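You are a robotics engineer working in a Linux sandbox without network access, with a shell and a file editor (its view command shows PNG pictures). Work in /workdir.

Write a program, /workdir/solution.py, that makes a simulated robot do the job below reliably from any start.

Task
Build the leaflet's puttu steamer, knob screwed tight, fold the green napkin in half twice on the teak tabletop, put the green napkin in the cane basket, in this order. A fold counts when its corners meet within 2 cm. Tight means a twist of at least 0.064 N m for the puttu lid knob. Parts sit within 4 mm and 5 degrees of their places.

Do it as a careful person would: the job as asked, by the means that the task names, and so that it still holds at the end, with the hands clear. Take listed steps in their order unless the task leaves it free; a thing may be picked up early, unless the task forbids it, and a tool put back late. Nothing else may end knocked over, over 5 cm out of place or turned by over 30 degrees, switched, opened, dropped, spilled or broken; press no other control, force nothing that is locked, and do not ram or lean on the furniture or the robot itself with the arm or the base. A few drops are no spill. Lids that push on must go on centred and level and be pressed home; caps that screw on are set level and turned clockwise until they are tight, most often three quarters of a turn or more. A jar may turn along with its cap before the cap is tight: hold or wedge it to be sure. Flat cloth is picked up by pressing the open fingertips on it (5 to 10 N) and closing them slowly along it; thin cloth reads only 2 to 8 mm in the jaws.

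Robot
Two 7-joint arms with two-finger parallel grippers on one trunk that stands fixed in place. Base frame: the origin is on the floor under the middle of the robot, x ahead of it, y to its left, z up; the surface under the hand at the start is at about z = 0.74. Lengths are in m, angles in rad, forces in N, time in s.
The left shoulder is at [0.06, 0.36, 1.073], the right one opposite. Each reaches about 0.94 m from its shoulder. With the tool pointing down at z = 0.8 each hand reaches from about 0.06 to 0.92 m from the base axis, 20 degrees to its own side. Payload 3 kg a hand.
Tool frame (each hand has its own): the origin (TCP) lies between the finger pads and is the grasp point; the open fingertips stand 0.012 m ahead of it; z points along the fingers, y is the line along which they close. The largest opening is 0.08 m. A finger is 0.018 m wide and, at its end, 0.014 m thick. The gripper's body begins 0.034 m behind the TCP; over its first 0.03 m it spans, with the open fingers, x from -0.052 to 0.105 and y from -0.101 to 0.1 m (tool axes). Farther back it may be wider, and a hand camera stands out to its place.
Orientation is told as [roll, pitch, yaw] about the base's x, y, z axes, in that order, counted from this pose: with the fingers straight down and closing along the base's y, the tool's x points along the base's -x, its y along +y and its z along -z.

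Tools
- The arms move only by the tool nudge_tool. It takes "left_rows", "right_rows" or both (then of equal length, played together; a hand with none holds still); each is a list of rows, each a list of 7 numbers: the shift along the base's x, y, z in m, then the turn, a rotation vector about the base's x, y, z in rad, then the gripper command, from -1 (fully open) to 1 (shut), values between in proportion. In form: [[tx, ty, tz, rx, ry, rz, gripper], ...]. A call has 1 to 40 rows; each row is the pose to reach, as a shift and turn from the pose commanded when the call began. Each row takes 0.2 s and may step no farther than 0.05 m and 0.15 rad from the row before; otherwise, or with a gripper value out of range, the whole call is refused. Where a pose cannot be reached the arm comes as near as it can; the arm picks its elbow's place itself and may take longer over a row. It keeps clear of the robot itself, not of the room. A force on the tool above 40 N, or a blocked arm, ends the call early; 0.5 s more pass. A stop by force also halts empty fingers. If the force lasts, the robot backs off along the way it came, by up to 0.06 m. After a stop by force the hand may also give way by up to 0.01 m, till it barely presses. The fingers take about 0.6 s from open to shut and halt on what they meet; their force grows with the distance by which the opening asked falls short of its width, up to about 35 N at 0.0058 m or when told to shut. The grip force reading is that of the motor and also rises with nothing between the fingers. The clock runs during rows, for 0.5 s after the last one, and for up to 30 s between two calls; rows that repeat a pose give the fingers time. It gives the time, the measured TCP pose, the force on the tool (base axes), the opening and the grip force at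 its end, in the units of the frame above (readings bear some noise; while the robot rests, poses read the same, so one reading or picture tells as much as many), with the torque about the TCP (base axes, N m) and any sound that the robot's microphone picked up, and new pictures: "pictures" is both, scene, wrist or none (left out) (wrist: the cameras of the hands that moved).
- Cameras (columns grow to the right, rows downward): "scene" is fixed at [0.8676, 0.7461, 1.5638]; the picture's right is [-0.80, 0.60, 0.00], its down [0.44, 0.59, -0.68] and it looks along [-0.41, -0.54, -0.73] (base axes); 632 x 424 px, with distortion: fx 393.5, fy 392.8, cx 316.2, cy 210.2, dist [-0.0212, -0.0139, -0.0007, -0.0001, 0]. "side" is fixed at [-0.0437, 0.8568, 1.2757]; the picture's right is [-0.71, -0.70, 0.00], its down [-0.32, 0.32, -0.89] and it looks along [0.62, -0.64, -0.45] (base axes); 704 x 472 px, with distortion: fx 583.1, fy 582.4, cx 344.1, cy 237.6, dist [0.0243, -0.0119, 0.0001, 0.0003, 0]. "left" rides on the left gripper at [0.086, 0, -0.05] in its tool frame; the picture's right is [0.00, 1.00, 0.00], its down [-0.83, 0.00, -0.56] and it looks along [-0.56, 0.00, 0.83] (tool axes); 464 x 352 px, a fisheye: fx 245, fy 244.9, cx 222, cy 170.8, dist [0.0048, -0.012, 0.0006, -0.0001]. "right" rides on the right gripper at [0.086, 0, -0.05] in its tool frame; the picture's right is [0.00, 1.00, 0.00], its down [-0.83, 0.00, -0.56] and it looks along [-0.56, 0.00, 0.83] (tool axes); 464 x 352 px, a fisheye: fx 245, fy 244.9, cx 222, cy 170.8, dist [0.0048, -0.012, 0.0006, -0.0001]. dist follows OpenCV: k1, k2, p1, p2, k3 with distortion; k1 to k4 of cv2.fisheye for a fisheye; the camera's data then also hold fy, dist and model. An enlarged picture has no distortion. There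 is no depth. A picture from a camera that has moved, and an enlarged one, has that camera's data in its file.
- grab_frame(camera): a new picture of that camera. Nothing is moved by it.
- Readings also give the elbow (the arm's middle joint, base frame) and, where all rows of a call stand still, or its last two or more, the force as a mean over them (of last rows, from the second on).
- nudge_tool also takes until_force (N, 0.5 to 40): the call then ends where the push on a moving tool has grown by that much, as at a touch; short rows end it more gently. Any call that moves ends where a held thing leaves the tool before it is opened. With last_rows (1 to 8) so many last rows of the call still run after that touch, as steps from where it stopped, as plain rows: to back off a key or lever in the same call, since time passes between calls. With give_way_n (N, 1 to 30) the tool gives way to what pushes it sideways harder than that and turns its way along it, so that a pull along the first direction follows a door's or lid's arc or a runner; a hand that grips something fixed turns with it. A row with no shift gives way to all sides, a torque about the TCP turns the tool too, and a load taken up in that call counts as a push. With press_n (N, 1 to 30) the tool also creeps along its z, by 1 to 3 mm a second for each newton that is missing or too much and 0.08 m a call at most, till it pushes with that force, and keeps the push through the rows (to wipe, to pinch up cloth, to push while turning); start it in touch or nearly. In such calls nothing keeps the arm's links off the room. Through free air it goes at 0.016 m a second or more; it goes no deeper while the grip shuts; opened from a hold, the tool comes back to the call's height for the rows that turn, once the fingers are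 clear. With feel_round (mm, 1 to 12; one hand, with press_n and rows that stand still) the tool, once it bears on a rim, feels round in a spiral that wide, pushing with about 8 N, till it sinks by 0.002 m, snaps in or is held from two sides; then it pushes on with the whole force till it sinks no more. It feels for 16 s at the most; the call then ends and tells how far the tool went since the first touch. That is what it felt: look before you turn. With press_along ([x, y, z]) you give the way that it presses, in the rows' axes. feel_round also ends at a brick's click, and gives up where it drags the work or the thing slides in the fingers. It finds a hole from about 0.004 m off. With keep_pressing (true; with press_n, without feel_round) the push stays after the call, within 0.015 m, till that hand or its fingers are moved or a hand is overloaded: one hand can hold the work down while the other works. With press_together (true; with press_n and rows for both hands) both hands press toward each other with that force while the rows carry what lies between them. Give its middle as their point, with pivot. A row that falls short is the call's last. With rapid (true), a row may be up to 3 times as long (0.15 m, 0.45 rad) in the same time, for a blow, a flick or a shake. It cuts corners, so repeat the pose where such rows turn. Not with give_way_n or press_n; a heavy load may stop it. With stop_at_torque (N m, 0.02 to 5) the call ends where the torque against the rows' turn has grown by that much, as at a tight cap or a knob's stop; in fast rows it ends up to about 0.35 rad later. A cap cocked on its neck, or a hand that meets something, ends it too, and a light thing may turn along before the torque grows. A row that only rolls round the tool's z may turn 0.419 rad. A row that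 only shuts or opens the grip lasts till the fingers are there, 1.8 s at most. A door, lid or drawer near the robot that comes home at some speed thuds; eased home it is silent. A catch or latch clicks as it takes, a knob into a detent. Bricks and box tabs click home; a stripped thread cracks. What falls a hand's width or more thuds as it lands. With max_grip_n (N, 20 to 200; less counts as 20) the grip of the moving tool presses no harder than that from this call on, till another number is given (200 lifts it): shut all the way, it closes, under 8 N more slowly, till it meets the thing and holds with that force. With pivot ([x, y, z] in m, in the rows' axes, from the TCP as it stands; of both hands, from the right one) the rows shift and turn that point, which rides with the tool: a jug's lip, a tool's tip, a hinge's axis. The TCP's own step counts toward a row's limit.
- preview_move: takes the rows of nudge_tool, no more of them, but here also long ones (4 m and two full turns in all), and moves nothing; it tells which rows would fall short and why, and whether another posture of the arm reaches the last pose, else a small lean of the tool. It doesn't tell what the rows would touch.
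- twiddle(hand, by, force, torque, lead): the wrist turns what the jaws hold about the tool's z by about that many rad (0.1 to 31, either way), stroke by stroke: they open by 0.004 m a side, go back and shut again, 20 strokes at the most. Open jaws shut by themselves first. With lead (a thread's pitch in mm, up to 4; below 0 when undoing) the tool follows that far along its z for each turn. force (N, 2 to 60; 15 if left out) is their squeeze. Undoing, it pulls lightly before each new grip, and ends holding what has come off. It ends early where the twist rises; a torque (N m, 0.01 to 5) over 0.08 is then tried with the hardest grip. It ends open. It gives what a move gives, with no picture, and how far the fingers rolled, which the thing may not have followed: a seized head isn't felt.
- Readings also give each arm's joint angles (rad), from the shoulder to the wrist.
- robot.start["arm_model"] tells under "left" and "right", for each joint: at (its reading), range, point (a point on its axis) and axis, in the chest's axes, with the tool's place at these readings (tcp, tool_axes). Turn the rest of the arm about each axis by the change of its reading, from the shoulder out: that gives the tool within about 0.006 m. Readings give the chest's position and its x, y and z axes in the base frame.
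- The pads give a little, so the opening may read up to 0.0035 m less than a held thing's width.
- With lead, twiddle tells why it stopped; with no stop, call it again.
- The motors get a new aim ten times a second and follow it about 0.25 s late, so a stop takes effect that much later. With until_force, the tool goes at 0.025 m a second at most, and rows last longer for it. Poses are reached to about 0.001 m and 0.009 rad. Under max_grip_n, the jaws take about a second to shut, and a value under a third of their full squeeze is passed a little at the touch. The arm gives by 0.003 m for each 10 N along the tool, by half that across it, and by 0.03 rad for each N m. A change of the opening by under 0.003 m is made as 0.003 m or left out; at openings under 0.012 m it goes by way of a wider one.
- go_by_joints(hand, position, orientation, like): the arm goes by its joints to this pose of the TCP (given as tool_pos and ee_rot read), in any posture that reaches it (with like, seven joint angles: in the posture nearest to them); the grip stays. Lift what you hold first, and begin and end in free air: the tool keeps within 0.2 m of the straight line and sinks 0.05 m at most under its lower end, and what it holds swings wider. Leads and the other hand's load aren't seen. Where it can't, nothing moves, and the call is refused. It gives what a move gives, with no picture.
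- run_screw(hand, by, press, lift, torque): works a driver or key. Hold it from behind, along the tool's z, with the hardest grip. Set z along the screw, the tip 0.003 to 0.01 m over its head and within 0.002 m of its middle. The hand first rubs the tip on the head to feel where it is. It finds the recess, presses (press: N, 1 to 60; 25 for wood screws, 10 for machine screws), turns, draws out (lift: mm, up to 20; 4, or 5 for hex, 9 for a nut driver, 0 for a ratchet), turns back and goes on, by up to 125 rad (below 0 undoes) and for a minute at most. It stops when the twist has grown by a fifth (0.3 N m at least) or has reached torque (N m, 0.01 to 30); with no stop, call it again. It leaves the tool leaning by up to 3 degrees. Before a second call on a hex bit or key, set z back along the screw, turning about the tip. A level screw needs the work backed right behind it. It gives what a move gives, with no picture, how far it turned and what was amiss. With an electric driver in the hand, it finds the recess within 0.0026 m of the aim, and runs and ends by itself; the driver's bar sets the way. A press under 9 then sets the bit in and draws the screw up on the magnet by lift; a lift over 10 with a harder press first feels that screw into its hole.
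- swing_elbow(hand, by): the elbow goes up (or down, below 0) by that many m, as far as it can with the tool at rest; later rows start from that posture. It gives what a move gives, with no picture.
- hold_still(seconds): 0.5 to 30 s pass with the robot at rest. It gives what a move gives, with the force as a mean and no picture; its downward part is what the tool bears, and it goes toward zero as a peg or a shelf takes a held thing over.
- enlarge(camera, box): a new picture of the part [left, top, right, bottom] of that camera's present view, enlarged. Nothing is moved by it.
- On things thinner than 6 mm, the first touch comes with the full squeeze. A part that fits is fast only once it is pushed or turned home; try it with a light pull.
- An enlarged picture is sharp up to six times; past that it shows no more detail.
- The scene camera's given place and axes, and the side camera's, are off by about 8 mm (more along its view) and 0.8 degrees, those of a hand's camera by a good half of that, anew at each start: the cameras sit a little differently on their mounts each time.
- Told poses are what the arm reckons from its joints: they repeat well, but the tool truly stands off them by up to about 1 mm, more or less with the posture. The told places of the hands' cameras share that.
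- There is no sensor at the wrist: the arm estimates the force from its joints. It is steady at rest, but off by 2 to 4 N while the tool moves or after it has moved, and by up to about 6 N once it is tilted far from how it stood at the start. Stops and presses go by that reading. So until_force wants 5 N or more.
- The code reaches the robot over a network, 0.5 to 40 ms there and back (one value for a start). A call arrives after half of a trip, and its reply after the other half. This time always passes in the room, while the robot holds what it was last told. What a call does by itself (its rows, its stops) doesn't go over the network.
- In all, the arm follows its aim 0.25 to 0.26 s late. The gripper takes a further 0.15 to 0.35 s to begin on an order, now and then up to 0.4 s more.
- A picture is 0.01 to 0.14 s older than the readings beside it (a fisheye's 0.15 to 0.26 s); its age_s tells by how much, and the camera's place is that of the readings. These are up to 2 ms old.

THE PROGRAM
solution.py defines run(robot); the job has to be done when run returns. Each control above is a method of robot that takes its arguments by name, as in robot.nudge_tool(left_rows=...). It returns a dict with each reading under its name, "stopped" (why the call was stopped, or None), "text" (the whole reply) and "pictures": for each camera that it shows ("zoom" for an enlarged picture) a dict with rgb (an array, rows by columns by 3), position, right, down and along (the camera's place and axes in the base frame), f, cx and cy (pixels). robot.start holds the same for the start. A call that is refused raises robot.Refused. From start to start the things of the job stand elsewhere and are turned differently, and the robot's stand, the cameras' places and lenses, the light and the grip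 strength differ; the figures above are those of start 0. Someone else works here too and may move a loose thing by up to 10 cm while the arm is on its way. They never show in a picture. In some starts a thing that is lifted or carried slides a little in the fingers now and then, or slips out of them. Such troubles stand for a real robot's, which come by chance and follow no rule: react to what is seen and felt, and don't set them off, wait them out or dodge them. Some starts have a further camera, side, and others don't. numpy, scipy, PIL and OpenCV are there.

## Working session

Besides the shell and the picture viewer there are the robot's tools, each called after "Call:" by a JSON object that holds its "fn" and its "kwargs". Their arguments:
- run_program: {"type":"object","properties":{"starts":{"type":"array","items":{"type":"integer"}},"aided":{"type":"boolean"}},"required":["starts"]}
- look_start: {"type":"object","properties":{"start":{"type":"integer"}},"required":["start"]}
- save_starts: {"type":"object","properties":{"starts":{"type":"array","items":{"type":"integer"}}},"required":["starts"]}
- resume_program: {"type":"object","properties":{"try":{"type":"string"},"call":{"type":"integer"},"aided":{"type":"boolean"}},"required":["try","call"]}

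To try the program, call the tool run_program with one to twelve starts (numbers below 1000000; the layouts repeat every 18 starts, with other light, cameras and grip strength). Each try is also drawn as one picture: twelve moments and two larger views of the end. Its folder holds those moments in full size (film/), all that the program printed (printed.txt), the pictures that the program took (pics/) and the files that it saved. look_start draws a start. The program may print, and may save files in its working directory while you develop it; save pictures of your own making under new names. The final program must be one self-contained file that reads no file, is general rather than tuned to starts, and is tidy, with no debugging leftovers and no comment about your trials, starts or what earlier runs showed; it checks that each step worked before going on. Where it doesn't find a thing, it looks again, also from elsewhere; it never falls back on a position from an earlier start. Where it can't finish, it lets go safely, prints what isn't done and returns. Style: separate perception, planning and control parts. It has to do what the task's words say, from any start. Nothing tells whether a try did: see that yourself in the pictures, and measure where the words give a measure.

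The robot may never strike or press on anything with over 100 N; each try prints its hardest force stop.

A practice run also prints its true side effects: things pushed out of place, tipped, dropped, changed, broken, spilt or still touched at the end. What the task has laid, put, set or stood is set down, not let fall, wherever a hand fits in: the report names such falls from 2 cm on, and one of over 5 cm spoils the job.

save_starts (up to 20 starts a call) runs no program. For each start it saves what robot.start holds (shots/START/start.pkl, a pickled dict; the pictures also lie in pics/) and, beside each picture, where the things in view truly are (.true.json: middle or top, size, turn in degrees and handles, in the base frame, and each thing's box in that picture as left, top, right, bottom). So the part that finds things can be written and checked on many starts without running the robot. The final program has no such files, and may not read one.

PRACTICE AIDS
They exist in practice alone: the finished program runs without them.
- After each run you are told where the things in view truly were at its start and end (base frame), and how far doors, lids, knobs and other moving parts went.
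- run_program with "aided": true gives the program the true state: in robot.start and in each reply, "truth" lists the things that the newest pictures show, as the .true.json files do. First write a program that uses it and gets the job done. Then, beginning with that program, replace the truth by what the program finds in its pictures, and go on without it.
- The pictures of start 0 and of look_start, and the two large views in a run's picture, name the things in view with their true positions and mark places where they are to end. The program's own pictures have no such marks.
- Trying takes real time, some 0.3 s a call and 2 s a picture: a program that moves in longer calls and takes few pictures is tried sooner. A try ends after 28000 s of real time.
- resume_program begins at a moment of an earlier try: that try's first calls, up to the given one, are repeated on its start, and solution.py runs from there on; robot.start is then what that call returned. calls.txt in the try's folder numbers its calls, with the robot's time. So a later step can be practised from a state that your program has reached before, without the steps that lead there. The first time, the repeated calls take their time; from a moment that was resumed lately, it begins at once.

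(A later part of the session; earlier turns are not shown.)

```bash
cd /workdir; for s in 126 128 129 130; do echo "=== $s"; grep -vE "^(FIT|SEE|cal)" runs/045_start$s/log.txt | cut -c1-260 | tail -62; done
```

```text
=== 126
   close knob pitch 0.0 0.0225 0.0224
   close knob pitch 0.0 0.0227 0.0224
   screw 19.8 sunk 3.4 yaws [30.0, -167.0, 60.0] [-25.0, 138.0, 13.0] T [-0.04, -0.24, 0.19]
ADDED knob #342 t 570.6 real 909 foot [0.5442 0.69   0.74  ]
  on pot foot [0.545 0.692 0.74 ] yaw -26.0 tilt 0
  on nozzle foot [0.546 0.691 0.831] yaw 44.0 tilt 0
  on cup foot [0.5461 0.6915 0.857 ] yaw 13.0 tilt 0
  on sieve foot [0.546 0.691 0.88 ] yaw 52.0 tilt 0
  on lid foot [0.546 0.691 0.913] yaw 138.0 tilt 0
  on knob foot [0.546  0.691  0.9435] yaw -26.0 tilt 0
  on knob foot [0.546  0.691  0.9435] yaw -26.0 tilt 0
BUILT t 570.6 #342
LOOK n01 share 0.18 folds 0 0 d [59, 108, 113, 142, 239, 249] rect [0.234 0.161]  #345 t 575.0 real 916
 PLAN thru span 0.164 pick -126 end [0.0689 0.013 ] ang 172 sweep -61 run 0.43 {'left': -1, 'right': 1}
  pinch [0.0018, 0.0045] z [0.7, 0.8] #351
  #353 t=604.1 nudge_tool stopped in row 10 (right hand): the force on the tool changed by as much as was asked; the commanded pose now lies on the row's line, as far along as the tool got
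  taut 0.164 -> 0.214
LOOK n02 share 0.53 folds 0 0 d [79, 211, 235, 238, 288, 303] rect [0.342 0.274]  #361 t 620.1 real 1069
 PLAN plough span 0.218 pick -54 end [0.3861 0.0293] ang -8 sweep 47 run 0.43 {'left': 1, 'right': -1}
  pinch [0.0043, 0.0032] z [0.2, 0.1] #367
  #369 t=646.4 nudge_tool stopped in row 3 (left hand): the force on the tool changed by as much as was asked; the commanded pose now lies on the row's line, as far along as the tool got
  taut 0.218 -> 0.218
LOOK n03 share 0.92 folds 0 1 d [305, 338, 348, 348, 452, 494] rect [0.358 0.354] sheet 0:s5/d11/z1 1:s13/d12/z0 2:s15/d12/z2 3:s22/d41/z0 #378 t 662.2 real 1207
 STROKE right [0.3596 0.2415 0.7665]
 STROKE left [ 0.3077 -0.1315  0.7565]
 STROKE right [ 0.6857 -0.1754  0.7565]
LOOK n04 share 0.93 folds 0 1 d [308, 322, 346, 350, 439, 495] rect [0.357 0.356] sheet 0:s8/d10/z3 1:s4/d2/z0 2:s5/d3/z2 3:s31/d58/z0 #405 t 715.4 real 1282
 PLAN plough span 0.256 pick -97 end [0.4175 0.0112] ang 0 sweep 97 run 0.44 {'left': 1, 'right': -1}
  pinch [0.0043, 0.003] z [0.5, 0.2] #411
LOOK n05 share 0.93 folds 0 1 d [309, 320, 348, 351, 446, 490] rect [0.358 0.353] sheet 0:s5/d6/z5 1:s5/d1/z0 2:s11/d11/z3 3:s25/d49/z0 #421 t 767.6 real 1601
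LOOK n06 share 0.93 folds 0 1 d [309, 320, 348, 351, 446, 490] rect [0.358 0.353] sheet 0:s5/d6/z5 1:s4/d2/z0 2:s12/d11/z3 3:s25/d49/z0 #425 t 770.1 real 1609
 PLAN plough span 0.253 pick -3 end [0.4175 0.0112] ang 0 sweep 3 run 0.44 {'left': 1, 'right': -1}
  pinch [0.0045, 0.002] z [0.3, 0.2] #431
LOOK n07 share 0.93 folds 0 1 d [309, 310, 348, 351, 446, 483] rect [0.358 0.352] sheet 0:s5/d6/z4 1:s6/d2/z0 2:s10/d15/z1 3:s29/d52/z0 #441 t 813.4 real 1808
LOOK n08 share 0.93 folds 0 1 d [309, 310, 348, 351, 446, 483] rect [0.358 0.351] sheet 0:s5/d6/z4 1:s5/d2/z0 2:s10/d15/z1 3:s28/d51/z0 #445 t 815.9 real 1813
 PLAN plough span 0.250 pick -2 end [0.4175 0.0112] ang 0 sweep 2 run 0.44 {'left': 1, 'right': -1}
  pinch [0.004, 0.0045] z [0.2, 0.2] #451
LOOK n09 share 0.94 folds 0 1 d [306, 318, 349, 351, 444, 489] rect [0.355 0.354] sheet 0:s6/d6/z5 1:s6/d0/z0 2:s12/d13/z1 3:s31/d52/z0 #461 t 860.0 real 1923
LOOK n10 share 0.94 folds 0 1 d [306, 318, 349, 351, 444, 489] rect [0.354 0.354] sheet 0:s5/d6/z5 1:s6/d1/z0 2:s12/d12/z1 3:s30/d51/z0 #465 t 862.5 real 1927
 PLAN plough span 0.252 pick 0 end [0.4175 0.0112] ang 0 sweep -0 run 0.44 {'left': 1, 'right': -1}
  pinch [0.0085, 0.002] z [0.4, 0.2] #474
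LOOK n11 share 0.93 folds 0 1 d [300, 317, 348, 351, 442, 486] rect [0.357 0.352] sheet 0:s6/d6/z5 1:s5/d2/z0 2:s12/d15/z0 3:s29/d53/z0 #484 t 903.8 real 2026
LOOK n12 share 0.93 folds 0 1 d [300, 317, 348, 351, 442, 486] rect [0.357 0.352] sheet 0:s5/d6/z5 1:s5/d1/z0 2:s12/d14/z0 3:s29/d53/z0 #488 t 906.2 real 2031
 PLAN plough span 0.252 pick 1 end [0.4175 0.0112] ang 0 sweep -1 run 0.44 {'left': 1, 'right': -1}
  pinch [0.008, 0.002] z [0.6, 0.3] #497
LOOK n13 share 0.94 folds 0 1 d [318, 329, 348, 350, 462, 487] rect [0.356 0.355] sheet 0:s6/d6/z5 1:s6/d1/z0 2:s13/d15/z0 3:s22/d34/z0 #507 t 948.3 real 2136
 STROKE right [ 0.7699 -0.1819  0.7565]
LOOK n14 share 0.94 folds 0 1 d [318, 328, 335, 350, 461, 480] rect [0.355 0.354] sheet 0:s5/d5/z4 1:s5/d1/z0 2:s18/d28/z0 3:s22/d35/z0 #519 t 970.1 real 2165
 PLAN plough span 0.254 pick 1 end [0.4175 0.0112] ang 0 sweep -1 run 0.44 {'left': 1, 'right': -1}
  pinch [0.0035, 0.002] z [0.0, 0.3] #525
Traceback (most recent call last):
  File "solution.py", line 2508, in run
    try: f(P)
         ~^^^
  File "solution.py", line 2622, in run
    F=Folder(P); F.fold_and_stow(); log('STOWED',dists()[1])
                 ~~~~~~~~~~~~~~~^^
  File "solution.py", line 2470, in fold_and_stow
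    raise StepFailed("the napkin did not come to lie folded in the basket")
<run_path>.StepFailed: the napkin did not come to lie folded in the basket

end t 1006.6 real 2280
=== 128
  on pot foot [0.553 0.724 0.74 ] yaw -87.0 tilt 0
  on nozzle foot [0.552 0.723 0.831] yaw -144.0 tilt 0
  on cup foot [0.5523 0.7238 0.857 ] yaw 120.0 tilt 0
  on sieve foot [0.551 0.723 0.88 ] yaw -60.0 tilt 0
  on lid foot [0.552 0.723 0.913] yaw 158.0 tilt 0
  on knob foot [0.552  0.723  0.9435] yaw 121.0 tilt 0
  on knob foot [0.552  0.723  0.9435] yaw 121.0 tilt 0
BUILT t 464.4 #280
LOOK n01 share 0.19 folds 0 0 d [53, 101, 110, 111, 207, 211] rect [0.231 0.156]  #283 t 468.6 real 725
 PLAN thru span 0.181 pick 17 end [0.337  0.0267] ang -53 sweep -70 run 0.43 {'left': 1, 'right': -1}
  pinch [0.0014, 0.002] z [-0.4, 0.8] #289
  taut 0.181 -> 0.360
  #295 t=507.6 nudge_tool left hand out of reach, approached as far as the arm can: row 2 (row 2: the arm is stretched; short by 0.02 m and 0.0 rad)
  #298 t=512.2 nudge_tool left hand out of reach, approached as far as the arm can: row 3 (row 3: the arm is stretched; short by 0.011 m and 0.0 rad)
LOOK n02 share 0.50 folds 0 0 d [175, 190, 236, 339, 354, 443] rect [0.445 0.234]  #301 t 515.8 real 932
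 PLAN thru span 0.225 pick 101 end [0.1981 0.3257] ang 98 sweep -4 run 0.43 {'left': -1, 'right': 1}
  pinch [0.002, 0.002] z [-0.3, 0.5] #307
  #309 t=540.5 nudge_tool stopped in row 3 (left hand): the force on the tool changed by as much as was asked; the commanded pose now lies on the row's line, as far along as the tool got
  taut 0.225 -> 0.225
LOOK n03 share 0.91 folds 0 1 d [292, 313, 336, 348, 429, 478] rect [0.357 0.357] sheet 0:s13/d19/z3 1:s41/d76/z0 2:s2/d2/z8 3:s7/d4/z0 #318 t 558.0 real 1041
 STROKE left [0.7412 0.4043 0.7665]
 STROKE right [0.3587 0.3539 0.7665]
LOOK n04 share 0.91 folds 0 1 d [291, 307, 323, 347, 424, 469] rect [0.358 0.353] sheet 0:s17/d32/z0 1:s41/d86/z0 2:s2/d5/z9 3:s7/d3/z0 #337 t 593.5 real 1095
 PLAN plough span 0.250 pick -83 end [0.3861 0.0777] ang -8 sweep 75 run 0.44 {'left': 1, 'right': -1}
  pinch [0.0022, 0.0053] z [-0.2, 0.4] #343
LOOK n05 share 0.93 folds 0 1 d [332, 345, 347, 348, 484, 486] rect [0.359 0.353] sheet 0:s7/d3/z0 1:s7/d8/z0 2:s2/d10/z13 3:s13/d12/z0 #354 t 638.8 real 1237
 STROKE right [ 0.7475 -0.1133  0.7565]
LOOK n06 share 0.95 folds 0 1 d [342, 349, 350, 351, 488, 495] rect [0.358 0.354] sheet 0:s7/d3/z0 1:s6/d8/z0 2:s5/d10/z2 3:s7/d6/z0 #366 t 660.1 real 1269
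 PLAN plough span 0.256 pick -100 end [0.3861 0.0777] ang -8 sweep 92 run 0.44 {'left': 1, 'right': -1}
  pinch [0.002, 0.0022] z [-0.6, 0.2] #372
LOOK n07 share 0.95 folds 0 1 d [335, 343, 352, 353, 487, 491] rect [0.354 0.354] sheet 0:s12/d9/z0 1:s6/d1/z0 2:s5/d7/z5 3:s12/d15/z1 #383 t 713.4 real 1598
 PLAN plough span 0.257 pick -99 end [0.3861 0.0777] ang -8 sweep 92 run 0.44 {'left': 1, 'right': -1}
  pinch [0.002, 0.002] z [-0.4, 0.4] #389
LOOK n08 share 0.92 folds 0 1 d [339, 342, 349, 350, 485, 491] rect [0.356 0.349] sheet 0:s6/d11/z0 1:s5/d6/z0 2:s11/d9/z5 3:s15/d17/z0 #400 t 764.4 real 1811
 STROKE right [0.4069 0.3078 0.7665]
LOOK n09 share 0.92 folds 0 1 d [339, 342, 349, 350, 485, 491] rect [0.355 0.35 ] sheet 0:s6/d10/z0 1:s5/d7/z0 2:s11/d8/z5 3:s15/d17/z0 #412 t 787.2 real 1839
 PLAN plough span 0.255 pick -97 end [0.3861 0.0777] ang -8 sweep 89 run 0.44 {'left': 1, 'right': -1}
  pinch [0.0022, 0.0028] z [-0.2, 0.3] #418
LOOK n10 share 0.94 folds 0 1 d [339, 342, 343, 353, 481, 491] rect [0.355 0.355] sheet 0:s10/d14/z3 1:s15/d35/z0 2:s15/d13/z0 3:s5/d1/z0 #429 t 832.7 real 1943
 STROKE right [ 0.7484 -0.1054  0.7565]
LOOK n11 share 0.94 folds 0 1 d [326, 342, 346, 352, 476, 490] rect [0.356 0.356] sheet 0:s9/d12/z2 1:s11/d14/z0 2:s17/d33/z0 3:s5/d2/z0 #441 t 854.7 real 1972
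 PLAN plough span 0.257 pick -96 end [0.3725 0.1996] ang 0 sweep 96 run 0.40 {'left': 1, 'right': -1}
  pinch [0.002, 0.0017] z [-0.2, 0.3] #447
LOOK n12 share 0.95 folds 0 1 d [335, 346, 349, 353, 488, 490] rect [0.358 0.355] sheet 0:s7/d3/z0 1:s7/d9/z0 2:s14/d15/z0 3:s13/d11/z0 #457 t 896.2 real 2072
 STROKE right [ 0.7547 -0.0104  0.7565]
LOOK n13 share 0.95 folds 0 1 d [334, 348, 350, 354, 489, 491] rect [0.36  0.358] sheet 0:s7/d2/z0 1:s7/d6/z0 2:s10/d14/z1 3:s17/d15/z0 #469 t 918.4 real 2104
 PLAN plough span 0.258 pick -93 end [0.3725 0.1996] ang 0 sweep 93 run 0.40 {'left': 1, 'right': -1}
  pinch [0.0022, 0.002] z [-0.2, 0.5] #475
LOOK n14 share 0.94 folds 0 1 d [332, 336, 352, 354, 483, 488] rect [0.359 0.355] sheet 0:s15/d11/z0 1:s6/d1/z0 2:s9/d12/z2 3:s23/d25/z0 #485 t 960.5 real 2217
 STROKE left [0.7589 0.0071 0.7565]
Traceback (most recent call last):
  File "solution.py", line 2508, in run
    try: f(P)
         ~^^^
  File "solution.py", line 2622, in run
    F=Folder(P); F.fold_and_stow(); log('STOWED',dists()[1])
                 ~~~~~~~~~~~~~~~^^
  File "solution.py", line 2470, in fold_and_stow
    raise StepFailed("the napkin did not come to lie folded in the basket")
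<run_path>.StepFailed: the napkin did not come to lie folded in the basket

end t 972.0 real 2238
=== 129
  taut 0.250 -> 0.290
LOOK n03 share 0.87 folds 0 1 d [307, 327, 328, 344, 439, 483] rect [0.352 0.35 ] sheet 0:s4/d4/z0 1:s11/d11/z6 2:s3/d11/z16 3:s25/d41/z0 #400 t 706.0 real 1246
LOOK n04 share 0.87 folds 0 1 d [307, 327, 328, 344, 439, 483] rect [0.351 0.351] sheet 0:s5/d5/z0 1:s11/d12/z6 2:s4/d10/z16 3:s25/d40/z0 #404 t 708.6 real 1250
 PLAN plough span 0.253 pick 90 end [0.4025 0.0679] ang 0 sweep -90 run 0.43 {'left': 1, 'right': -1}
  pinch [0.0019, 0.0033] z [0.2, -0.9] #410
  #411 t=734.2 nudge_tool left hand out of reach, approached as far as the arm can: row 11 (row 11: the arm would meet the other arm; short by 0.011 m and 0.0 rad)
  #412 t=735.6 nudge_tool left hand out of reach, approached as far as the arm can: row 1 (row 1: the arm would meet the other arm; short by 0.004 m and 0.052 rad)
PRINT Handling the napkin: the hands could not follow their way.
LOOK n05 share 0.26 folds 0 0 d [40, 72, 343, 345, 349, 355] rect [0.366 0.102]  #420 t 750.5 real 1466
 PLAN plough span 0.253 pick -86 end [0.4311 0.1098] ang 7 sweep 93 run 0.49 {'left': 1, 'right': -1}
  pinch [0.0019, 0.0022] z [1.5, 1.0] #426
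  #428 t=779.9 nudge_tool stopped in row 3 (left hand): the force on the tool changed by as much as was asked; the commanded pose now lies on the row's line, as far along as the tool got
  taut 0.253 -> 0.253
LOOK n06 share 0.57 folds 0 0 d [44, 261, 286, 325, 330, 341] rect [0.341 0.294]  #436 t 798.0 real 1823
 PLAN hem span 0.223 pick 120 end [0.0525 0.0279] ang 180 sweep 60 run 0.43 {'left': -1, 'right': 1}
  pinch [0.0041, 0.0048] z [0.8, -0.9] #442
  #443 t=821.0 nudge_tool stopped in row 4 (left hand): the held thing left the tool; the commanded pose is now the measured one
PRINT Handling the napkin: the napkin slipped out of the fingers.
LOOK n07 share 0.43 folds 0 0 d [148, 193, 209, 209, 330, 356] rect [0.359 0.257]  #455 t 844.6 real 1948
 PLAN thru span 0.357 pick 101 end [0.0975 0.0679] ang 180 sweep 79 run 0.43 {'left': -1, 'right': 1}
  #463 t=858.9 nudge_tool stopped in row 1 (right hand): the force on the tool passed its limit at 40 N (the readings are from after the stop); the commanded pose is now the measured one
  pinch [0.0026, 0.0022] z [1.4, -0.2] #464
  taut 0.357 -> 0.418
LOOK n08 share 0.47 folds 0 0 d [119, 213, 247, 300, 336, 406] rect [0.443 0.222]  #474 t 890.4 real 2084
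 PLAN plough span 0.177 pick -43 end [0.4025 0.0679] ang 0 sweep 43 run 0.43 {'left': 1, 'right': -1}
  pinch [0.0022, 0.0019] z [-0.1, 0.1] #480
  taut 0.177 -> 0.216
LOOK n09 share 0.77 folds 0 0 d [248, 295, 346, 347, 424, 444] rect [0.353 0.341]  #490 t 927.0 real 2186
 PLAN hem span 0.252 pick -167 end [0.0689 0.026 ] ang -172 sweep -5 run 0.43 {'left': -1, 'right': 1}
  pinch [0.0019, 0.0037] z [-0.1, -0.5] #496
  #498 t=955.7 nudge_tool stopped in row 4 (left hand): the force on the tool changed by as much as was asked; the commanded pose now lies on the row's line, as far along as the tool got
  taut 0.252 -> 0.252
LOOK n10 share 0.82 folds 0 1 d [244, 323, 331, 353, 409, 470] rect [0.352 0.341] sheet 0:s45/d50/z4 1:s47/d51/z0 2:s11/d35/z5 3:s26/d64/z16 #507 t 971.5 real 2315
 STROKE left [ 0.688  -0.1047  0.7565]
 STROKE left [0.6654 0.2722 0.7565]
 STROKE right [0.2839 0.2502 0.7565]
LOOK n11 share 0.82 folds 0 1 d [246, 328, 333, 352, 419, 468] rect [0.354 0.338] sheet 0:s45/d51/z4 1:s45/d48/z0 2:s5/d37/z1 3:s24/d57/z1 #531 t 1016.6 real 2372
 PLAN plough span 0.259 pick -92 end [0.4025 0.0679] ang 0 sweep 92 run 0.43 {'left': 1, 'right': -1}
  pinch [0.0048, 0.0019] z [-0.2, -0.2] #537
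LOOK n12 share 0.81 folds 0 0 d [284, 305, 310, 353, 432, 451] rect [0.355 0.311]  #546 t 1064.5 real 2516
 PLAN hem span 0.270 pick 178 end [0.0825 0.0679] ang 180 sweep 2 run 0.43 {'left': -1, 'right': 1}
  pinch [0.0041, 0.0041] z [-0.1, -0.5] #552
  #554 t=1091.7 nudge_tool stopped in row 4 (right hand): the force on the tool changed by as much as was asked; the commanded pose now lies on the row's line, as far along as the tool got
  taut 0.270 -> 0.270
LOOK n13 share 0.93 folds 0 1 d [334, 340, 344, 345, 476, 488] rect [0.358 0.346] sheet 0:s11/d13/z1 1:s13/d14/z0 2:s5/d3/z0 3:s18/d22/z7 #563 t 1107.5 real 2613
 STROKE left [0.6982 0.2629 0.7565]
 STROKE left [ 0.3276 -0.1293  0.7565]
LOOK n14 share 0.95 folds 0 1 d [338, 343, 345, 353, 487, 489] rect [0.359 0.354] sheet 0:s8/d10/z1 1:s7/d4/z0 2:s5/d4/z0 3:s19/d23/z5 #579 t 1136.3 real 2655
 PLAN plough span 0.250 pick -88 end [0.4025 0.0679] ang 0 sweep 88 run 0.43 {'left': 1, 'right': -1}
  pinch [0.0037, 0.0041] z [-0.3, -0.4] #585
Traceback (most recent call last):
  File "solution.py", line 2508, in run
    try: f(P)
         ~^^^
  File "solution.py", line 2622, in run
    F=Folder(P); F.fold_and_stow(); log('STOWED',dists()[1])
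                 ~~~~~~~~~~~~~~~^^
  File "solution.py", line 2470, in fold_and_stow
    raise StepFailed("the napkin did not come to lie folded in the basket")
<run_path>.StepFailed: the napkin did not come to lie folded in the basket

end t 1173.8 real 2776
=== 130
  pinch [0.008, 0.0018] z [2.0, 0.8] #316
  taut 0.197 -> 0.252
LOOK n02 share 0.51 folds 0 0 d [123, 168, 264, 312, 327, 349] rect [0.342 0.256]  #327 t 556.0 real 933
 PLAN plough span 0.236 pick -40 end [0.3861 0.1134] ang 7 sweep 47 run 0.44 {'left': 1, 'right': -1}
  pinch [0.0018, 0.0021] z [0.2, 0.3] #333
  #335 t=583.5 nudge_tool stopped in row 3 (left hand): the force on the tool changed by as much as was asked; the commanded pose now lies on the row's line, as far along as the tool got
  taut 0.236 -> 0.236
LOOK n03 share 0.92 folds 0 1 d [327, 349, 349, 350, 485, 487] rect [0.354 0.349] sheet 0:s13/d12/z4 1:s5/d2/z0 2:s3/d1/z1 3:s12/d11/z0 #345 t 600.9 real 1059
LOOK n04 share 0.92 folds 0 1 d [327, 349, 349, 350, 485, 487] rect [0.353 0.349] sheet 0:s12/d12/z4 1:s5/d1/z0 2:s3/d0/z1 3:s12/d12/z0 #349 t 603.3 real 1065
 PLAN fold span 0.315 pick -84 end [0.2091 0.0288] ang -98 sweep -14 run 0.28 {'left': -1, 'right': 1}
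  #354 t=617.7 nudge_tool stopped in row 4 (left hand): the force on the tool passed its limit at 40 N (the readings are from after the stop); the commanded pose is now the measured one
  pinch [0.0021, 0.0018] z [0.8, 0.7] #355
LOOK n05 share 0.48 folds 1 1 d [8, 11, 351, 354, 357, 359] rect [0.36  0.182]  #365 t 640.0 real 1165
 PLAN fold span 0.146 pick -9 end [0.4313 0.0415] ang -8 sweep 1 run 0.26 {'left': 1, 'right': -1}
  pinch [0.0032, 0.0028] z [1.1, 0.8] #371
LOOK n06 share 0.27 folds 2 0 d [22, 25, 28, 39, 50, 61] rect [0.213 0.187]  #380 t 679.1 real 1372
PRINT The napkin does not lie neatly folded, so it is spread again.
 PLAN thru span 0.198 pick 130 end [0.1139 0.1334] ang 172 sweep 43 run 0.43 {'left': -1, 'right': 1}
  pinch [0.0035, 0.0028] z [1.7, 1.1] #386
  #388 t=705.1 nudge_tool stopped in row 6 (left hand): the force on the tool changed by as much as was asked; the commanded pose now lies on the row's line, as far along as the tool got
  taut 0.198 -> 0.209
LOOK n07 share 0.33 folds 0 0 d [50, 95, 117, 128, 212, 241] rect [0.354 0.19 ]  #396 t 720.7 real 1698
 PLAN thru span 0.194 pick 90 end [ 0.4797 -0.0125] ang -22 sweep -113 run 0.43 {'left': 1, 'right': -1}
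  pinch [0.0018, 0.0018] z [1.6, 0.4] #402
  #403 t=742.9 nudge_tool left hand out of reach, approached as far as the arm can: row 11 (row 11: the arm would meet the other arm; short by 0.013 m and 0.0 rad) | right hand out of reach, approached as far as the arm can: row 11 (row 11: the arm would meet 
LOOK n08 share 0.73 folds 0 0 d [232, 257, 272, 315, 326, 476] rect [0.353 0.343]  #413 t 763.4 real 1822
 PLAN hem span 0.237 pick 170 end [0.0839 0.0934] ang 172 sweep 2 run 0.43 {'left': -1, 'right': 1}
  pinch [0.0024, 0.0024] z [0.4, 0.3] #419
  #421 t=794.7 nudge_tool stopped in row 4 (left hand): the force on the tool changed by as much as was asked; the commanded pose now lies on the row's line, as far along as the tool got
  taut 0.237 -> 0.237
LOOK n09 share 0.91 folds 0 1 d [322, 334, 339, 352, 467, 485] rect [0.356 0.355] sheet 0:s8/d6/z0 1:s4/d1/z0 2:s5/d7/z6 3:s13/d23/z0 #431 t 811.5 real 1931
 STROKE left [ 0.2546 -0.0863  0.7565]
LOOK n10 share 0.91 folds 0 1 d [325, 331, 340, 350, 464, 486] rect [0.353 0.352] sheet 0:s10/d8/z0 1:s4/d1/z0 2:s5/d4/z3 3:s25/d27/z0 #441 t 824.6 real 1950
 PLAN plough span 0.245 pick -6 end [0.3725 0.0916] ang 0 sweep 6 run 0.40 {'left': 1, 'right': -1}
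  pinch [0.0021, 0.0021] z [0.3, 0.2] #447
LOOK n11 share 0.93 folds 0 1 d [332, 349, 349, 351, 487, 490] rect [0.354 0.354] sheet 0:s12/d12/z1 1:s10/d9/z0 2:s4/d1/z1 3:s8/d6/z0 #457 t 863.6 real 2038
 PLAN fold span 0.316 pick -1 end [0.2707 0.0932] ang 15 sweep 16 run 0.28 {'left': 1, 'right': -1}
  pinch [0.0021, 0.0018] z [0.5, 0.4] #463
LOOK n12 share 0.49 folds 1 1 d [4, 9, 347, 350, 353, 356] rect [0.357 0.181]  #473 t 894.8 real 2112
 PLAN fold span 0.145 pick -75 end [0.3545 0.0604] ang -68 sweep 8 run 0.26 {'left': 1, 'right': -1}
  pinch [0.0028, 0.0032] z [0.8, 1.0] #479
LOOK n13 share 0.26 folds 2 1 d [2, 25, 26, 38, 39, 59] rect [0.197 0.186]  #489 t 932.2 real 2254
 PLAN stow span 0.144 pick -71 end [ 0.2312 -0.258 ] ang 13 sweep 84 run 0.21 {'left': 1, 'right': -1}
  pinch [0.0038, 0.0035] z [1.1, 2.1] #498
LOOK n14 share 0.27 folds 2 0 d [7, 29, 32, 34, 63, 65] rect [0.206 0.189]  #507 t 968.8 real 2376
PRINT The napkin does not lie neatly folded, so it is spread again.
 PLAN thru span 0.154 pick 9 end [ 0.4851 -0.011 ] ang -30 sweep -39 run 0.43 {'left': 1, 'right': -1}
  pinch [0.0042, 0.0049] z [1.0, 1.5] #513
  #515 t=1002.2 nudge_tool stopped in row 4 (left hand): the force on the tool changed by as much as was asked; the commanded pose now lies on the row's line, as far along as the tool got
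  taut 0.154 -> 0.154
Traceback (most recent call last):
  File "solution.py", line 2508, in run
    try: f(P)
         ~^^^
  File "solution.py", line 2622, in run
    F=Folder(P); F.fold_and_stow(); log('STOWED',dists()[1])
                 ~~~~~~~~~~~~~~~^^
  File "solution.py", line 2470, in fold_and_stow
    raise StepFailed("the napkin did not come to lie folded in the basket")
<run_path>.StepFailed: the napkin did not come to lie folded in the basket

end t 1012.2 real 2568
```

```bash
cd /workdir; cat tmp/c_common.py; cat dev/dbg.py; cat src/30_napkin.py
```

```text
SH={'n':0}
def dists():
    c=np.array(TRUTH['green napkin']['own_corners']); return c,sorted(round(1000*norm(c[i]-c[j])) for i,j in itertools.combinations(range(4),2))
_look=Folder.look
def look(F):
    KEEP[0]=False; N=_look(F); SH['n']+=1; name=SH['name']='n%02d'%SH['n']; SH['N']=N; SH['view']=F.view; keep(name,F.view); extra=''
    c,d=dists() if 'green napkin' in TRUTH else (None,None)
    if N.is_folded(0) and c is not None:
        S=Sheet(N); ideal=S.place(SQUARE*HALF); k=[int(np.argmin(norm(c-p))) for p in ideal]
        extra='sheet '+' '.join('%d:s%.0f/d%.0f/z%.0f'%(k[i],1000*s,1000*norm(level(c[k[i]]-ideal[i])),1000*(c[k[i],2]-F.room.floor(c[k[i]]))-1) for i,s in sorted(enumerate(S.shortfall(SQUARE*HALF)),key=lambda e:k[e[0]]))
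    cv2.imwrite(name+'.png',draw_nap(N,F.view,TRUTH))
    if N.is_folded(F.folds): zoom_at(F.rig,name+'_s',N.middle,.24 if F.folds<2 else .14)
    log('LOOK',name,'share %.2f'%N.share,'folds',F.folds,int(N.is_folded(F.folds)),'d',d,'rect',np.round(bounding_rectangle(N.outline)[1],3),extra,'#%d'%F.rig.ncall,'t',F.rig.readings['time'],'real %.0f'%(time.time()-T0)); return N
Folder.look=look
_co=Folder.carry_out
def carry_out(F,C):
    name=SH['name']; H=C.hang; im=draw_nap(SH['N'],SH['view'],TRUTH,list(H.points)); D=lambda q:np.degrees(heading(q.R[:,0]))
    kind='plough' if C.lay.plough else 'stow' if H.pinned else 'fold' if H.length<.2 else 'one' if not H.span else 'thru' if H.slack>.041 else 'hem'
    log(' PLAN',kind,'span %.3f'%H.span,'pick %.0f'%D(H.edge),'end',C.lay.end.p[:2]-[F.room.front,0],'ang %.0f sweep %.0f run %.2f'%(D(C.lay.end),np.degrees(C.sweep),C.lay.run),C.sides)
    cv2.putText(im,'%s %.0f>%.0f'%(kind,D(H.edge),D(C.lay.end)),(90,im.shape[0]-8),0,.8,(255,255,255),2); cv2.imwrite(name+'.png',im)
    _co(F,C)
Folder.carry_out=carry_out
_taut=Folder.draw_taut
def taut(s,c):
    r=_taut(s,c); log('  taut %.3f -> %.3f'%(c.hang.span,r)); return r
Folder.draw_taut=taut
_pinch=Folder.pinch
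def pinch(s,c):
    try: _pinch(s,c)
    finally: log('  pinch',[s.rig.width(h) for h in c.sides],'z',[round(1000*float(s.rig.pose(h).p[2]-c.picks[h].p[2]),1) for h in c.sides],'#%d'%s.rig.ncall)
Folder.pinch=pinch
_stroke=Folder.stroke
def stroke(s,h,p):
    log(' STROKE',h,p[1].p); _stroke(s,h,p)
Folder.stroke=stroke
import builtins, pickle, time, json, os, sys, traceback
_trace=open('trace.txt','w')
np.set_printoptions(precision=4,suppress=True,linewidth=170)
_log=open('log.txt','w'); T0=time.time()
def log(*a): builtins.print(*a,file=_log,flush=True)
TRUTH={}
_call=Rig.call
def _note(r):
    for t in r.get('truth') or []: TRUTH[t['name']+('T' if 'top' in t else '')]=t
def call(s,control,**k):
    r=_call(s,control,**k); _note(r); s.ncall=getattr(s,'ncall',0)+1
    odd=[l for l in r['text'].split('\n') if not l.startswith(('time','left_','right_','chest','left joints allow','right joints allow','taken','stops so far')) and 'cx and cy' not in l]
    if odd: log('  #%d t=%s'%(s.ncall,s.readings['time']),control,' | '.join(odd)[:400])
    R=s.readings; hs=[h for h in HANDS if h+'_rows' in k or k.get('hand')==h] or ['left']
    builtins.print('#%d t=%s %s'%(s.ncall,R['time'],control),sys._getframe(1).f_code.co_name,'<'.join(f.name for f in traceback.extract_stack()[-7:-2][::-1]),{a:(len(b) if a.endswith('rows') else b) for a,b in k.items() if a not in('like','position','orientation','box')},*['%s p %s r %s w %s gf %s F %s'%(h[0],R[h+'_tool_pos'],R[h+'_ee_rot'],R[h+'_grip_width'],R[h+'_grasp_force'],R[h+'_wrist_force']) for h in hs],r['stopped'] or '',file=_trace,flush=True)
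    return r
Rig.call=call
def state(g,h,tag=''):
    r=g.readings; log(tag,h,'#%d'%g.ncall,'t',r['time'],'real %.0f'%(time.time()-T0),'p',g.pose(h).p,'rot',r[h+'_ee_rot'],'F',g.force(h),'w',g.width(h),'gf',r[h+'_grasp_force'],'q',np.round(g.joints(h),2))
def keep(name,v):
    v=pickle.loads(pickle.dumps({k:(x.p,x.R) if isinstance(x,Pose) else x for k,x in vars(v).items() if k not in('raw_colours','hidden','mount')}|{'error':v.mount.error,'cast':v.mount.cast,'truth':dict(TRUTH)}))
    pickle.dump(v,open(name+'.vw','wb'))
def _project(c,P):
    A=np.array([c['right'],c['down'],c['along']]); q=(np.array(P)-c['position'])@A.T
    return np.stack([c['cx']+c['f']*q[:,0]/q[:,2],c['cy']+c['f']*q[:,1]/q[:,2]],1)
_cams={}
def zoom_at(g,name,P,rad,cam='scene'):
    if cam not in _cams: _cams[cam]=g.robot.start['pictures'].get(cam) or g.call('grab_frame',camera=cam)['pictures'][cam]
    c=_cams[cam]; H,W=c['rgb'].shape[:2]; u=_project(c,np.array([P]))[0]; k=c['f']*rad/norm(np.array(P)-c['position'])
    try: p=g.call('enlarge',camera=cam,box=[int(x) for x in (max(0,u[0]-k),max(0,u[1]-k),min(W,u[0]+k),min(H,u[1]+k))])['pictures']['zoom']; cv2.imwrite(name+'.png',p['rgb'][:,:,::-1])
    except StepFailed: pass
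def guarded(f):
    def run(robot):
        import traceback
        P=Pilot(robot); P.rig.ncall=0; _note(robot.start)
        try: f(P)
        except Exception: log(traceback.format_exc())
        log('end t %s real %.0f'%(P.rig.readings['time'],time.time()-T0))
    return run
NAMES={POT:'puttu pot',NOZZLE:'steam nozzle',CUP:'puttu cup',SIEVE:'sieve disc',LID:'puttu cup lid',KNOB:'puttu lid knob'}
def tpose(S):
    t=TRUTH[NAMES[S]]; R=turn(UP*np.radians(t['yaw'])); c=np.array(t['centre'])
    return Pose(c-R@[.0245 if S is CUP else 0,0,S.height/2],R)
def tlog(tag,*Ss):
    for S in Ss:
        t=TRUTH[NAMES[S]]; log(' ',tag,S.name,'foot',tpose(S).p,'yaw',t['yaw'],'tilt',t['tilt'])
def cd(tag):
    if 'green napkin' not in TRUTH: return
    c=np.array(TRUTH['green napkin']['own_corners']); log(tag,'dist',{f'{i}{j}':round(1000*norm(c[i]-c[j])) for i,j in itertools.combinations(range(4),2)},c.tolist())
    return c
def draw_nap(N,view,truth=None,marks=()):
    P=N.plan; im=sample(view.rgb,view.project(P.grid))[:,:,::-1].copy(); I=lambda p:tuple(np.round(P.cells(np.array(p))).astype(int))
    for p,h in zip(N.outline,N.hem):
        cv2.circle(im,I(p),1,(255,80,0) if h>.3 else (0,0,0),-1)
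    for t in N.tips:
        if t.likeness>.3: cv2.putText(im,'%.2f'%t.likeness,I(t.p-.025*t.inward-[0,.02,0]),0,.7,(0,255,255),2)

    if truth and 'green napkin' in truth:
      for i,c in enumerate(truth['green napkin']['own_corners']): cv2.circle(im,I(c),4,(0,0,255),-1); cv2.putText(im,'%d:%d'%(i,round(c[2]*1000-741)),I(np.array(c)+[.022,.004,0]),0,.6,(80,80,255),2)
    for m in marks: cv2.drawMarker(im,I(m),(255,255,0),0,22,2)
    cv2.putText(im,'%.2f'%N.share,(5,im.shape[0]-8),0,.8,(255,255,255),2)
    return im[::-1,::-1] if 0 else im
def restore(P,s):
    g=P.rig; R=P.room; D=SAVED[s]; TRUTH.update({k:v for k,v in D['truth'].items() if k not in TRUTH})
    P.mount.cast=np.array(D['cast']); P.mount.error=np.array(D['error'])
    t=TRUTH['teak tabletopT']['top']; R.front=t[0]-.39; R.ends=(t[1]-.7775,t[1]+.7775)
    def fp(n,off): t=TRUTH[n]; return frame(at_height(t['centre'],TABLE),np.radians(t['yaw']+off))
    R.board=fp('yellow prep board',90); R.basket=fp('cane basket',90); R.leaflet=fp('puttu steamer leaflet',90)@frame(vec(-.0965,0,0),0)
    R.parts={S:tpose(S) for S in PARTS if NAMES[S] in TRUTH}; c=np.array(TRUTH['green napkin']['corners']+TRUTH['green napkin']['own_corners']); R.napkin=c*[1,1,0]+[0,0,TABLE]
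def closeup(P,name,p,d=.2,el=.5,r=.06,yaws=ALL_ROUND):
    try: v=P.look(np.array([p]),r,(d,d+.04),(el,el+.15,el+.3),yaws); cv2.imwrite(name+'.png',v.rgb[:,:,::-1])
    except StepFailed as e: log('closeup',name,e)
# ---------------------------------------------------------------------------
# Perception: the napkin
# ---------------------------------------------------------------------------

NAPKIN_SIDE = 0.36
HALF = NAPKIN_SIDE / 2
PLAID_STRIPE, PLAID_PERIOD = 0.011, 0.05
OUTLINE_STEP = 0.002
CORNER_TOLERANCE = 0.0125
SQUARE = np.array([(1, -1), (1, 1), (-1, 1), (-1, -1)])


@dataclass(frozen=True, eq=False)
class Tip:
    """A point of the outline that sticks out, the two edges that leave it, and how much it looks like a corner."""
    index: int
    p: np.ndarray
    edges: np.ndarray
    likeness: float

    @property
    def may_be_corner(self):
        return self.likeness > 0.5 or self.edges[0] @ self.edges[1] > 0

    @property
    def inward(self):
        return unit(self.edges.sum(axis=0))


def is_green(plan):
    return plan.morph(plan.seen & (plan.yellowness > 0.35) & (plan.warmth < 0.3), cv2.MORPH_OPEN, 0.003)


def napkin_patch(plan):
    body = largest_patch(plan.morph(is_green(plan), cv2.MORPH_CLOSE, 0.021))
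    if body.sum() * plan.step ** 2 < 0.004:
        raise StepFailed("the napkin is not in sight")
    return body


def rough_napkin(view):
    """Points round the napkin, wherever on the table the view shows it; none where it does not."""
    plan = whole_table(view)
    try:
        return plan.outline(napkin_patch(plan))[::10]
    except StepFailed:
        return np.empty((0, 3))


def evenly_spaced(loop, spacing):
    loop = ndimage.gaussian_filter1d(loop, 1.0, axis=0, mode="wrap")
    loop = np.r_[loop, loop[:1]]
    along = np.r_[0, np.cumsum(norm(np.diff(loop, axis=0)))]
    return np.stack([np.interp(np.arange(0, along[-1], spacing), along, values) for values in loop.T], axis=1)


class Napkin:
    """The napkin as it lies; its outline runs anticlockwise."""

    def __init__(self, plan, front):
        self.plan = plan
        body = napkin_patch(plan)
        cloth = plan.seen & (plan.warmth < LEAST_WARMTH) & plan.morph(body, cv2.MORPH_DILATE, 0.025) & (body | (plan.grid[..., 0] > front + 0.004))
        self.mask = largest_patch(plan.morph(cloth, cv2.MORPH_OPEN, 0.003) | body)
        self.share = self.mask.sum() * plan.step ** 2 / NAPKIN_SIDE ** 2
        self.whole = not (plan.morph(self.mask, cv2.MORPH_DILATE, 0.007) & ~np.pad(plan.seen[1:-1, 1:-1], 1)).any()
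        self.stripes = np.clip(1.25 - 1.5 * plan.yellowness / np.percentile(plan.yellowness[body], 65), 0, 1) * self.mask
        self.outline = evenly_spaced(plan.outline(self.mask), OUTLINE_STEP)
        self.middle = plan.grid[self.mask].mean(axis=0)
        self.tangents = unit(np.roll(self.outline, -6, axis=0) - np.roll(self.outline, 6, axis=0))

    def run(self, index, steps):
        return np.take(self.outline, index + np.asarray(steps), axis=0, mode="wrap")

    def tips(self):
        ahead, behind = np.roll(self.outline, -12, axis=0) - self.outline, np.roll(self.outline, 12, axis=0) - self.outline
        sharpness = np.where(np.cross(ahead, behind)[:, 2] > 0, (unit(ahead) * unit(behind)).sum(axis=1), -1)
        peaks = (sharpness > -0.85) & (sharpness == ndimage.maximum_filter1d(sharpness, 17, mode="wrap"))
        return [self.tip_at(i) for i in np.flatnonzero(peaks)]

    def tip_at(self, index):
        runs = [self.run(index, way * np.arange(3, 24)) for way in (1, -1)]
        edges = np.array([unit(run[-8:].mean(axis=0) - run[:8].mean(axis=0)) for run in runs])
        first, second = (run.mean(axis=0) for run in runs)
        meeting = first + edges[0] * np.linalg.lstsq(edges.T, second - first, rcond=None)[0][0]
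        point = meeting if norm(meeting - self.outline[index]) < 0.006 else self.outline[index]
        return Tip(index, point, edges, self.corner_likeness(point, edges))

    def corner_likeness(self, point, edges):
        """How well the plaid at a tip matches that of a corner which lies flat (1 at best)."""
        u, v = np.meshgrid(*[np.arange(0.003, 0.056, 0.002)] * 2)
        patch = point + u[..., None] * edges[0] + v[..., None] * edges[1]
        stripes, inside = self.plan.at(self.stripes, patch), self.plan.at(self.mask, patch)
        best = 0.0
        for first, second in itertools.product(np.arange(0.021, 0.039, 0.002), repeat=2):
            pattern = np.maximum(np.abs(u - first) < PLAID_STRIPE / 2, np.abs(v - second) < PLAID_STRIPE / 2)
            best = max(best, np.corrcoef(pattern.ravel(), stripes.ravel() + 1e-9 * u.ravel())[0, 1])
        return best * inside.mean() * np.clip(2 - 2 * abs(edges[0] @ edges[1]) / 0.8, 0, 1)

    def hem(self):
        """For each point of the outline, whether a stripe keeps beside it as it does along a hem."""
        depths = np.arange(0.006, 0.056, 0.002)
        across = self.plan.at(self.stripes, self.outline[:, None] + depths[:, None] * np.cross(UP, self.tangents)[:, None])
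        across = ndimage.median_filter(across, size=(17, 1), mode="wrap")
        likeness = np.array([across[:, np.abs(depths - margin) < 0.0035].mean(axis=1) - 2 * across[:, np.abs(depths - margin) > 0.009].mean(axis=1)
                             for margin in (0.022, 0.025, 0.032, 0.035)])
        steady = ndimage.grey_opening(likeness, size=(1, 23), mode="wrap").max(axis=0) > 0.3
        return ndimage.grey_closing(steady, size=13, mode="wrap")

    def is_folded(self, times):
        """Whether the outline is the rectangle that so many folds leave."""
        sides = bounding_rectangle(self.outline)[1]
        expected = vec(NAPKIN_SIDE if times < 2 else HALF, NAPKIN_SIDE if times < 1 else HALF)
        return bool(self.share * NAPKIN_SIDE ** 2 > 0.88 * sides.prod() and (sides > 0.87 * expected).all() and (sides < expected + 0.02).all())

    def middle_between(self, first, last):
        """The middle of the full-length edge from first to last (anticlockwise), going by the stripes where all are seen."""
        length, along = norm(last - first), unit(last - first)
        places = np.arange(0, length, 0.001)
        band = first + places[:, None, None] * along + np.arange(0.006, 0.04, 0.002)[:, None] * np.cross(UP, along)
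        profile = ndimage.gaussian_filter1d(np.percentile(self.plan.at(self.stripes, band), 30, axis=1), 3)
        stripes = places[signal.find_peaks(profile, height=0.4, distance=25)[0]]
        if len(stripes) != 7:
            return (first + last) / 2
        lead = np.clip((stripes[0] - (length - stripes[-1])) / 2, -0.005, 0.005)
        return first + along * (stripes[3] - lead)


class Sheet:
    """A napkin that lies about flat, measured by its plaid.

    Cloth coordinates run along the stripes from their middle crossing. `shortfall` tells, for points all round
    the hem, how much cloth is missing there because it is turned over or under.
    """

    def __init__(self, napkin):
        plan, wave = napkin.plan, 2 * np.pi / PLAID_PERIOD
        points, weights = plan.grid[napkin.mask][::11], napkin.stripes[napkin.mask][::11]
        angles = np.radians(np.arange(180))
        strength = np.abs((weights - weights.mean()) @ np.exp(1j * wave * points[:, :2] @ [np.cos(angles), np.sin(angles)]))
        self.frame = frame(napkin.middle, angles[np.argmax(strength[:90] + strength[90:])])
        self.steps = np.arange(-0.23, 0.23, 0.002)
        local = np.dstack([*np.meshgrid(self.steps, self.steps, indexing="ij"), np.zeros((len(self.steps),) * 2)])
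        stripes = plan.at((napkin.stripes - 0.3).clip(0) * plan.morph(napkin.mask, cv2.MORPH_ERODE, 0.013), self.frame @ local)
        self.warp = np.zeros_like(local)
        for axis, along in enumerate(((1, 9), (9, 1))):
            phases = ndimage.gaussian_filter(ndimage.grey_opening(stripes, along) * np.exp(-1j * wave * local[..., axis]), 8, truncate=8)
            self.warp[..., axis] = (np.angle(phases.sum()) + np.angle(phases / phases.sum())) / wave
        outline = self.frame.inverse() @ napkin.outline
        outline = (outline + self.warp_at(outline))[:, :2]
        middles = []
        for axis in (0, 1):
            reaches = vec(*(np.percentile(way * outline[way * outline[:, axis] > np.abs(outline[:, 1 - axis]), axis], 80) for way in (1, -1)))
            middles.append(min((-0.005, 0.005), key=lambda shift: np.sqrt(np.abs(reaches - (HALF + shift, HALF - shift))).sum()))
        self.centre = np.array(middles)
        self.seen = cKDTree(outline - self.centre)

    def warp_at(self, local):
        cells = np.clip(np.round((local[..., :2] - self.steps[0]) / 0.002).astype(int), 0, len(self.steps) - 1)
        return self.warp[cells[..., 0], cells[..., 1]]

    def place(self, coordinates):
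        """Where the cloth with these coordinates, counted from the napkin's middle, lies or would lie if it were flat."""
        local = np.insert(self.centre + coordinates, 2, 0.0, axis=-1)
        return self.frame @ (local - self.warp_at(local - self.warp_at(local)))

    def shortfall(self, coordinates):
        return self.seen.query(coordinates)[0]

    @property
    def faults(self):
        """For each corner, whether it is turned over or under."""
        return self.shortfall(SQUARE * HALF) > CORNER_TOLERANCE
```

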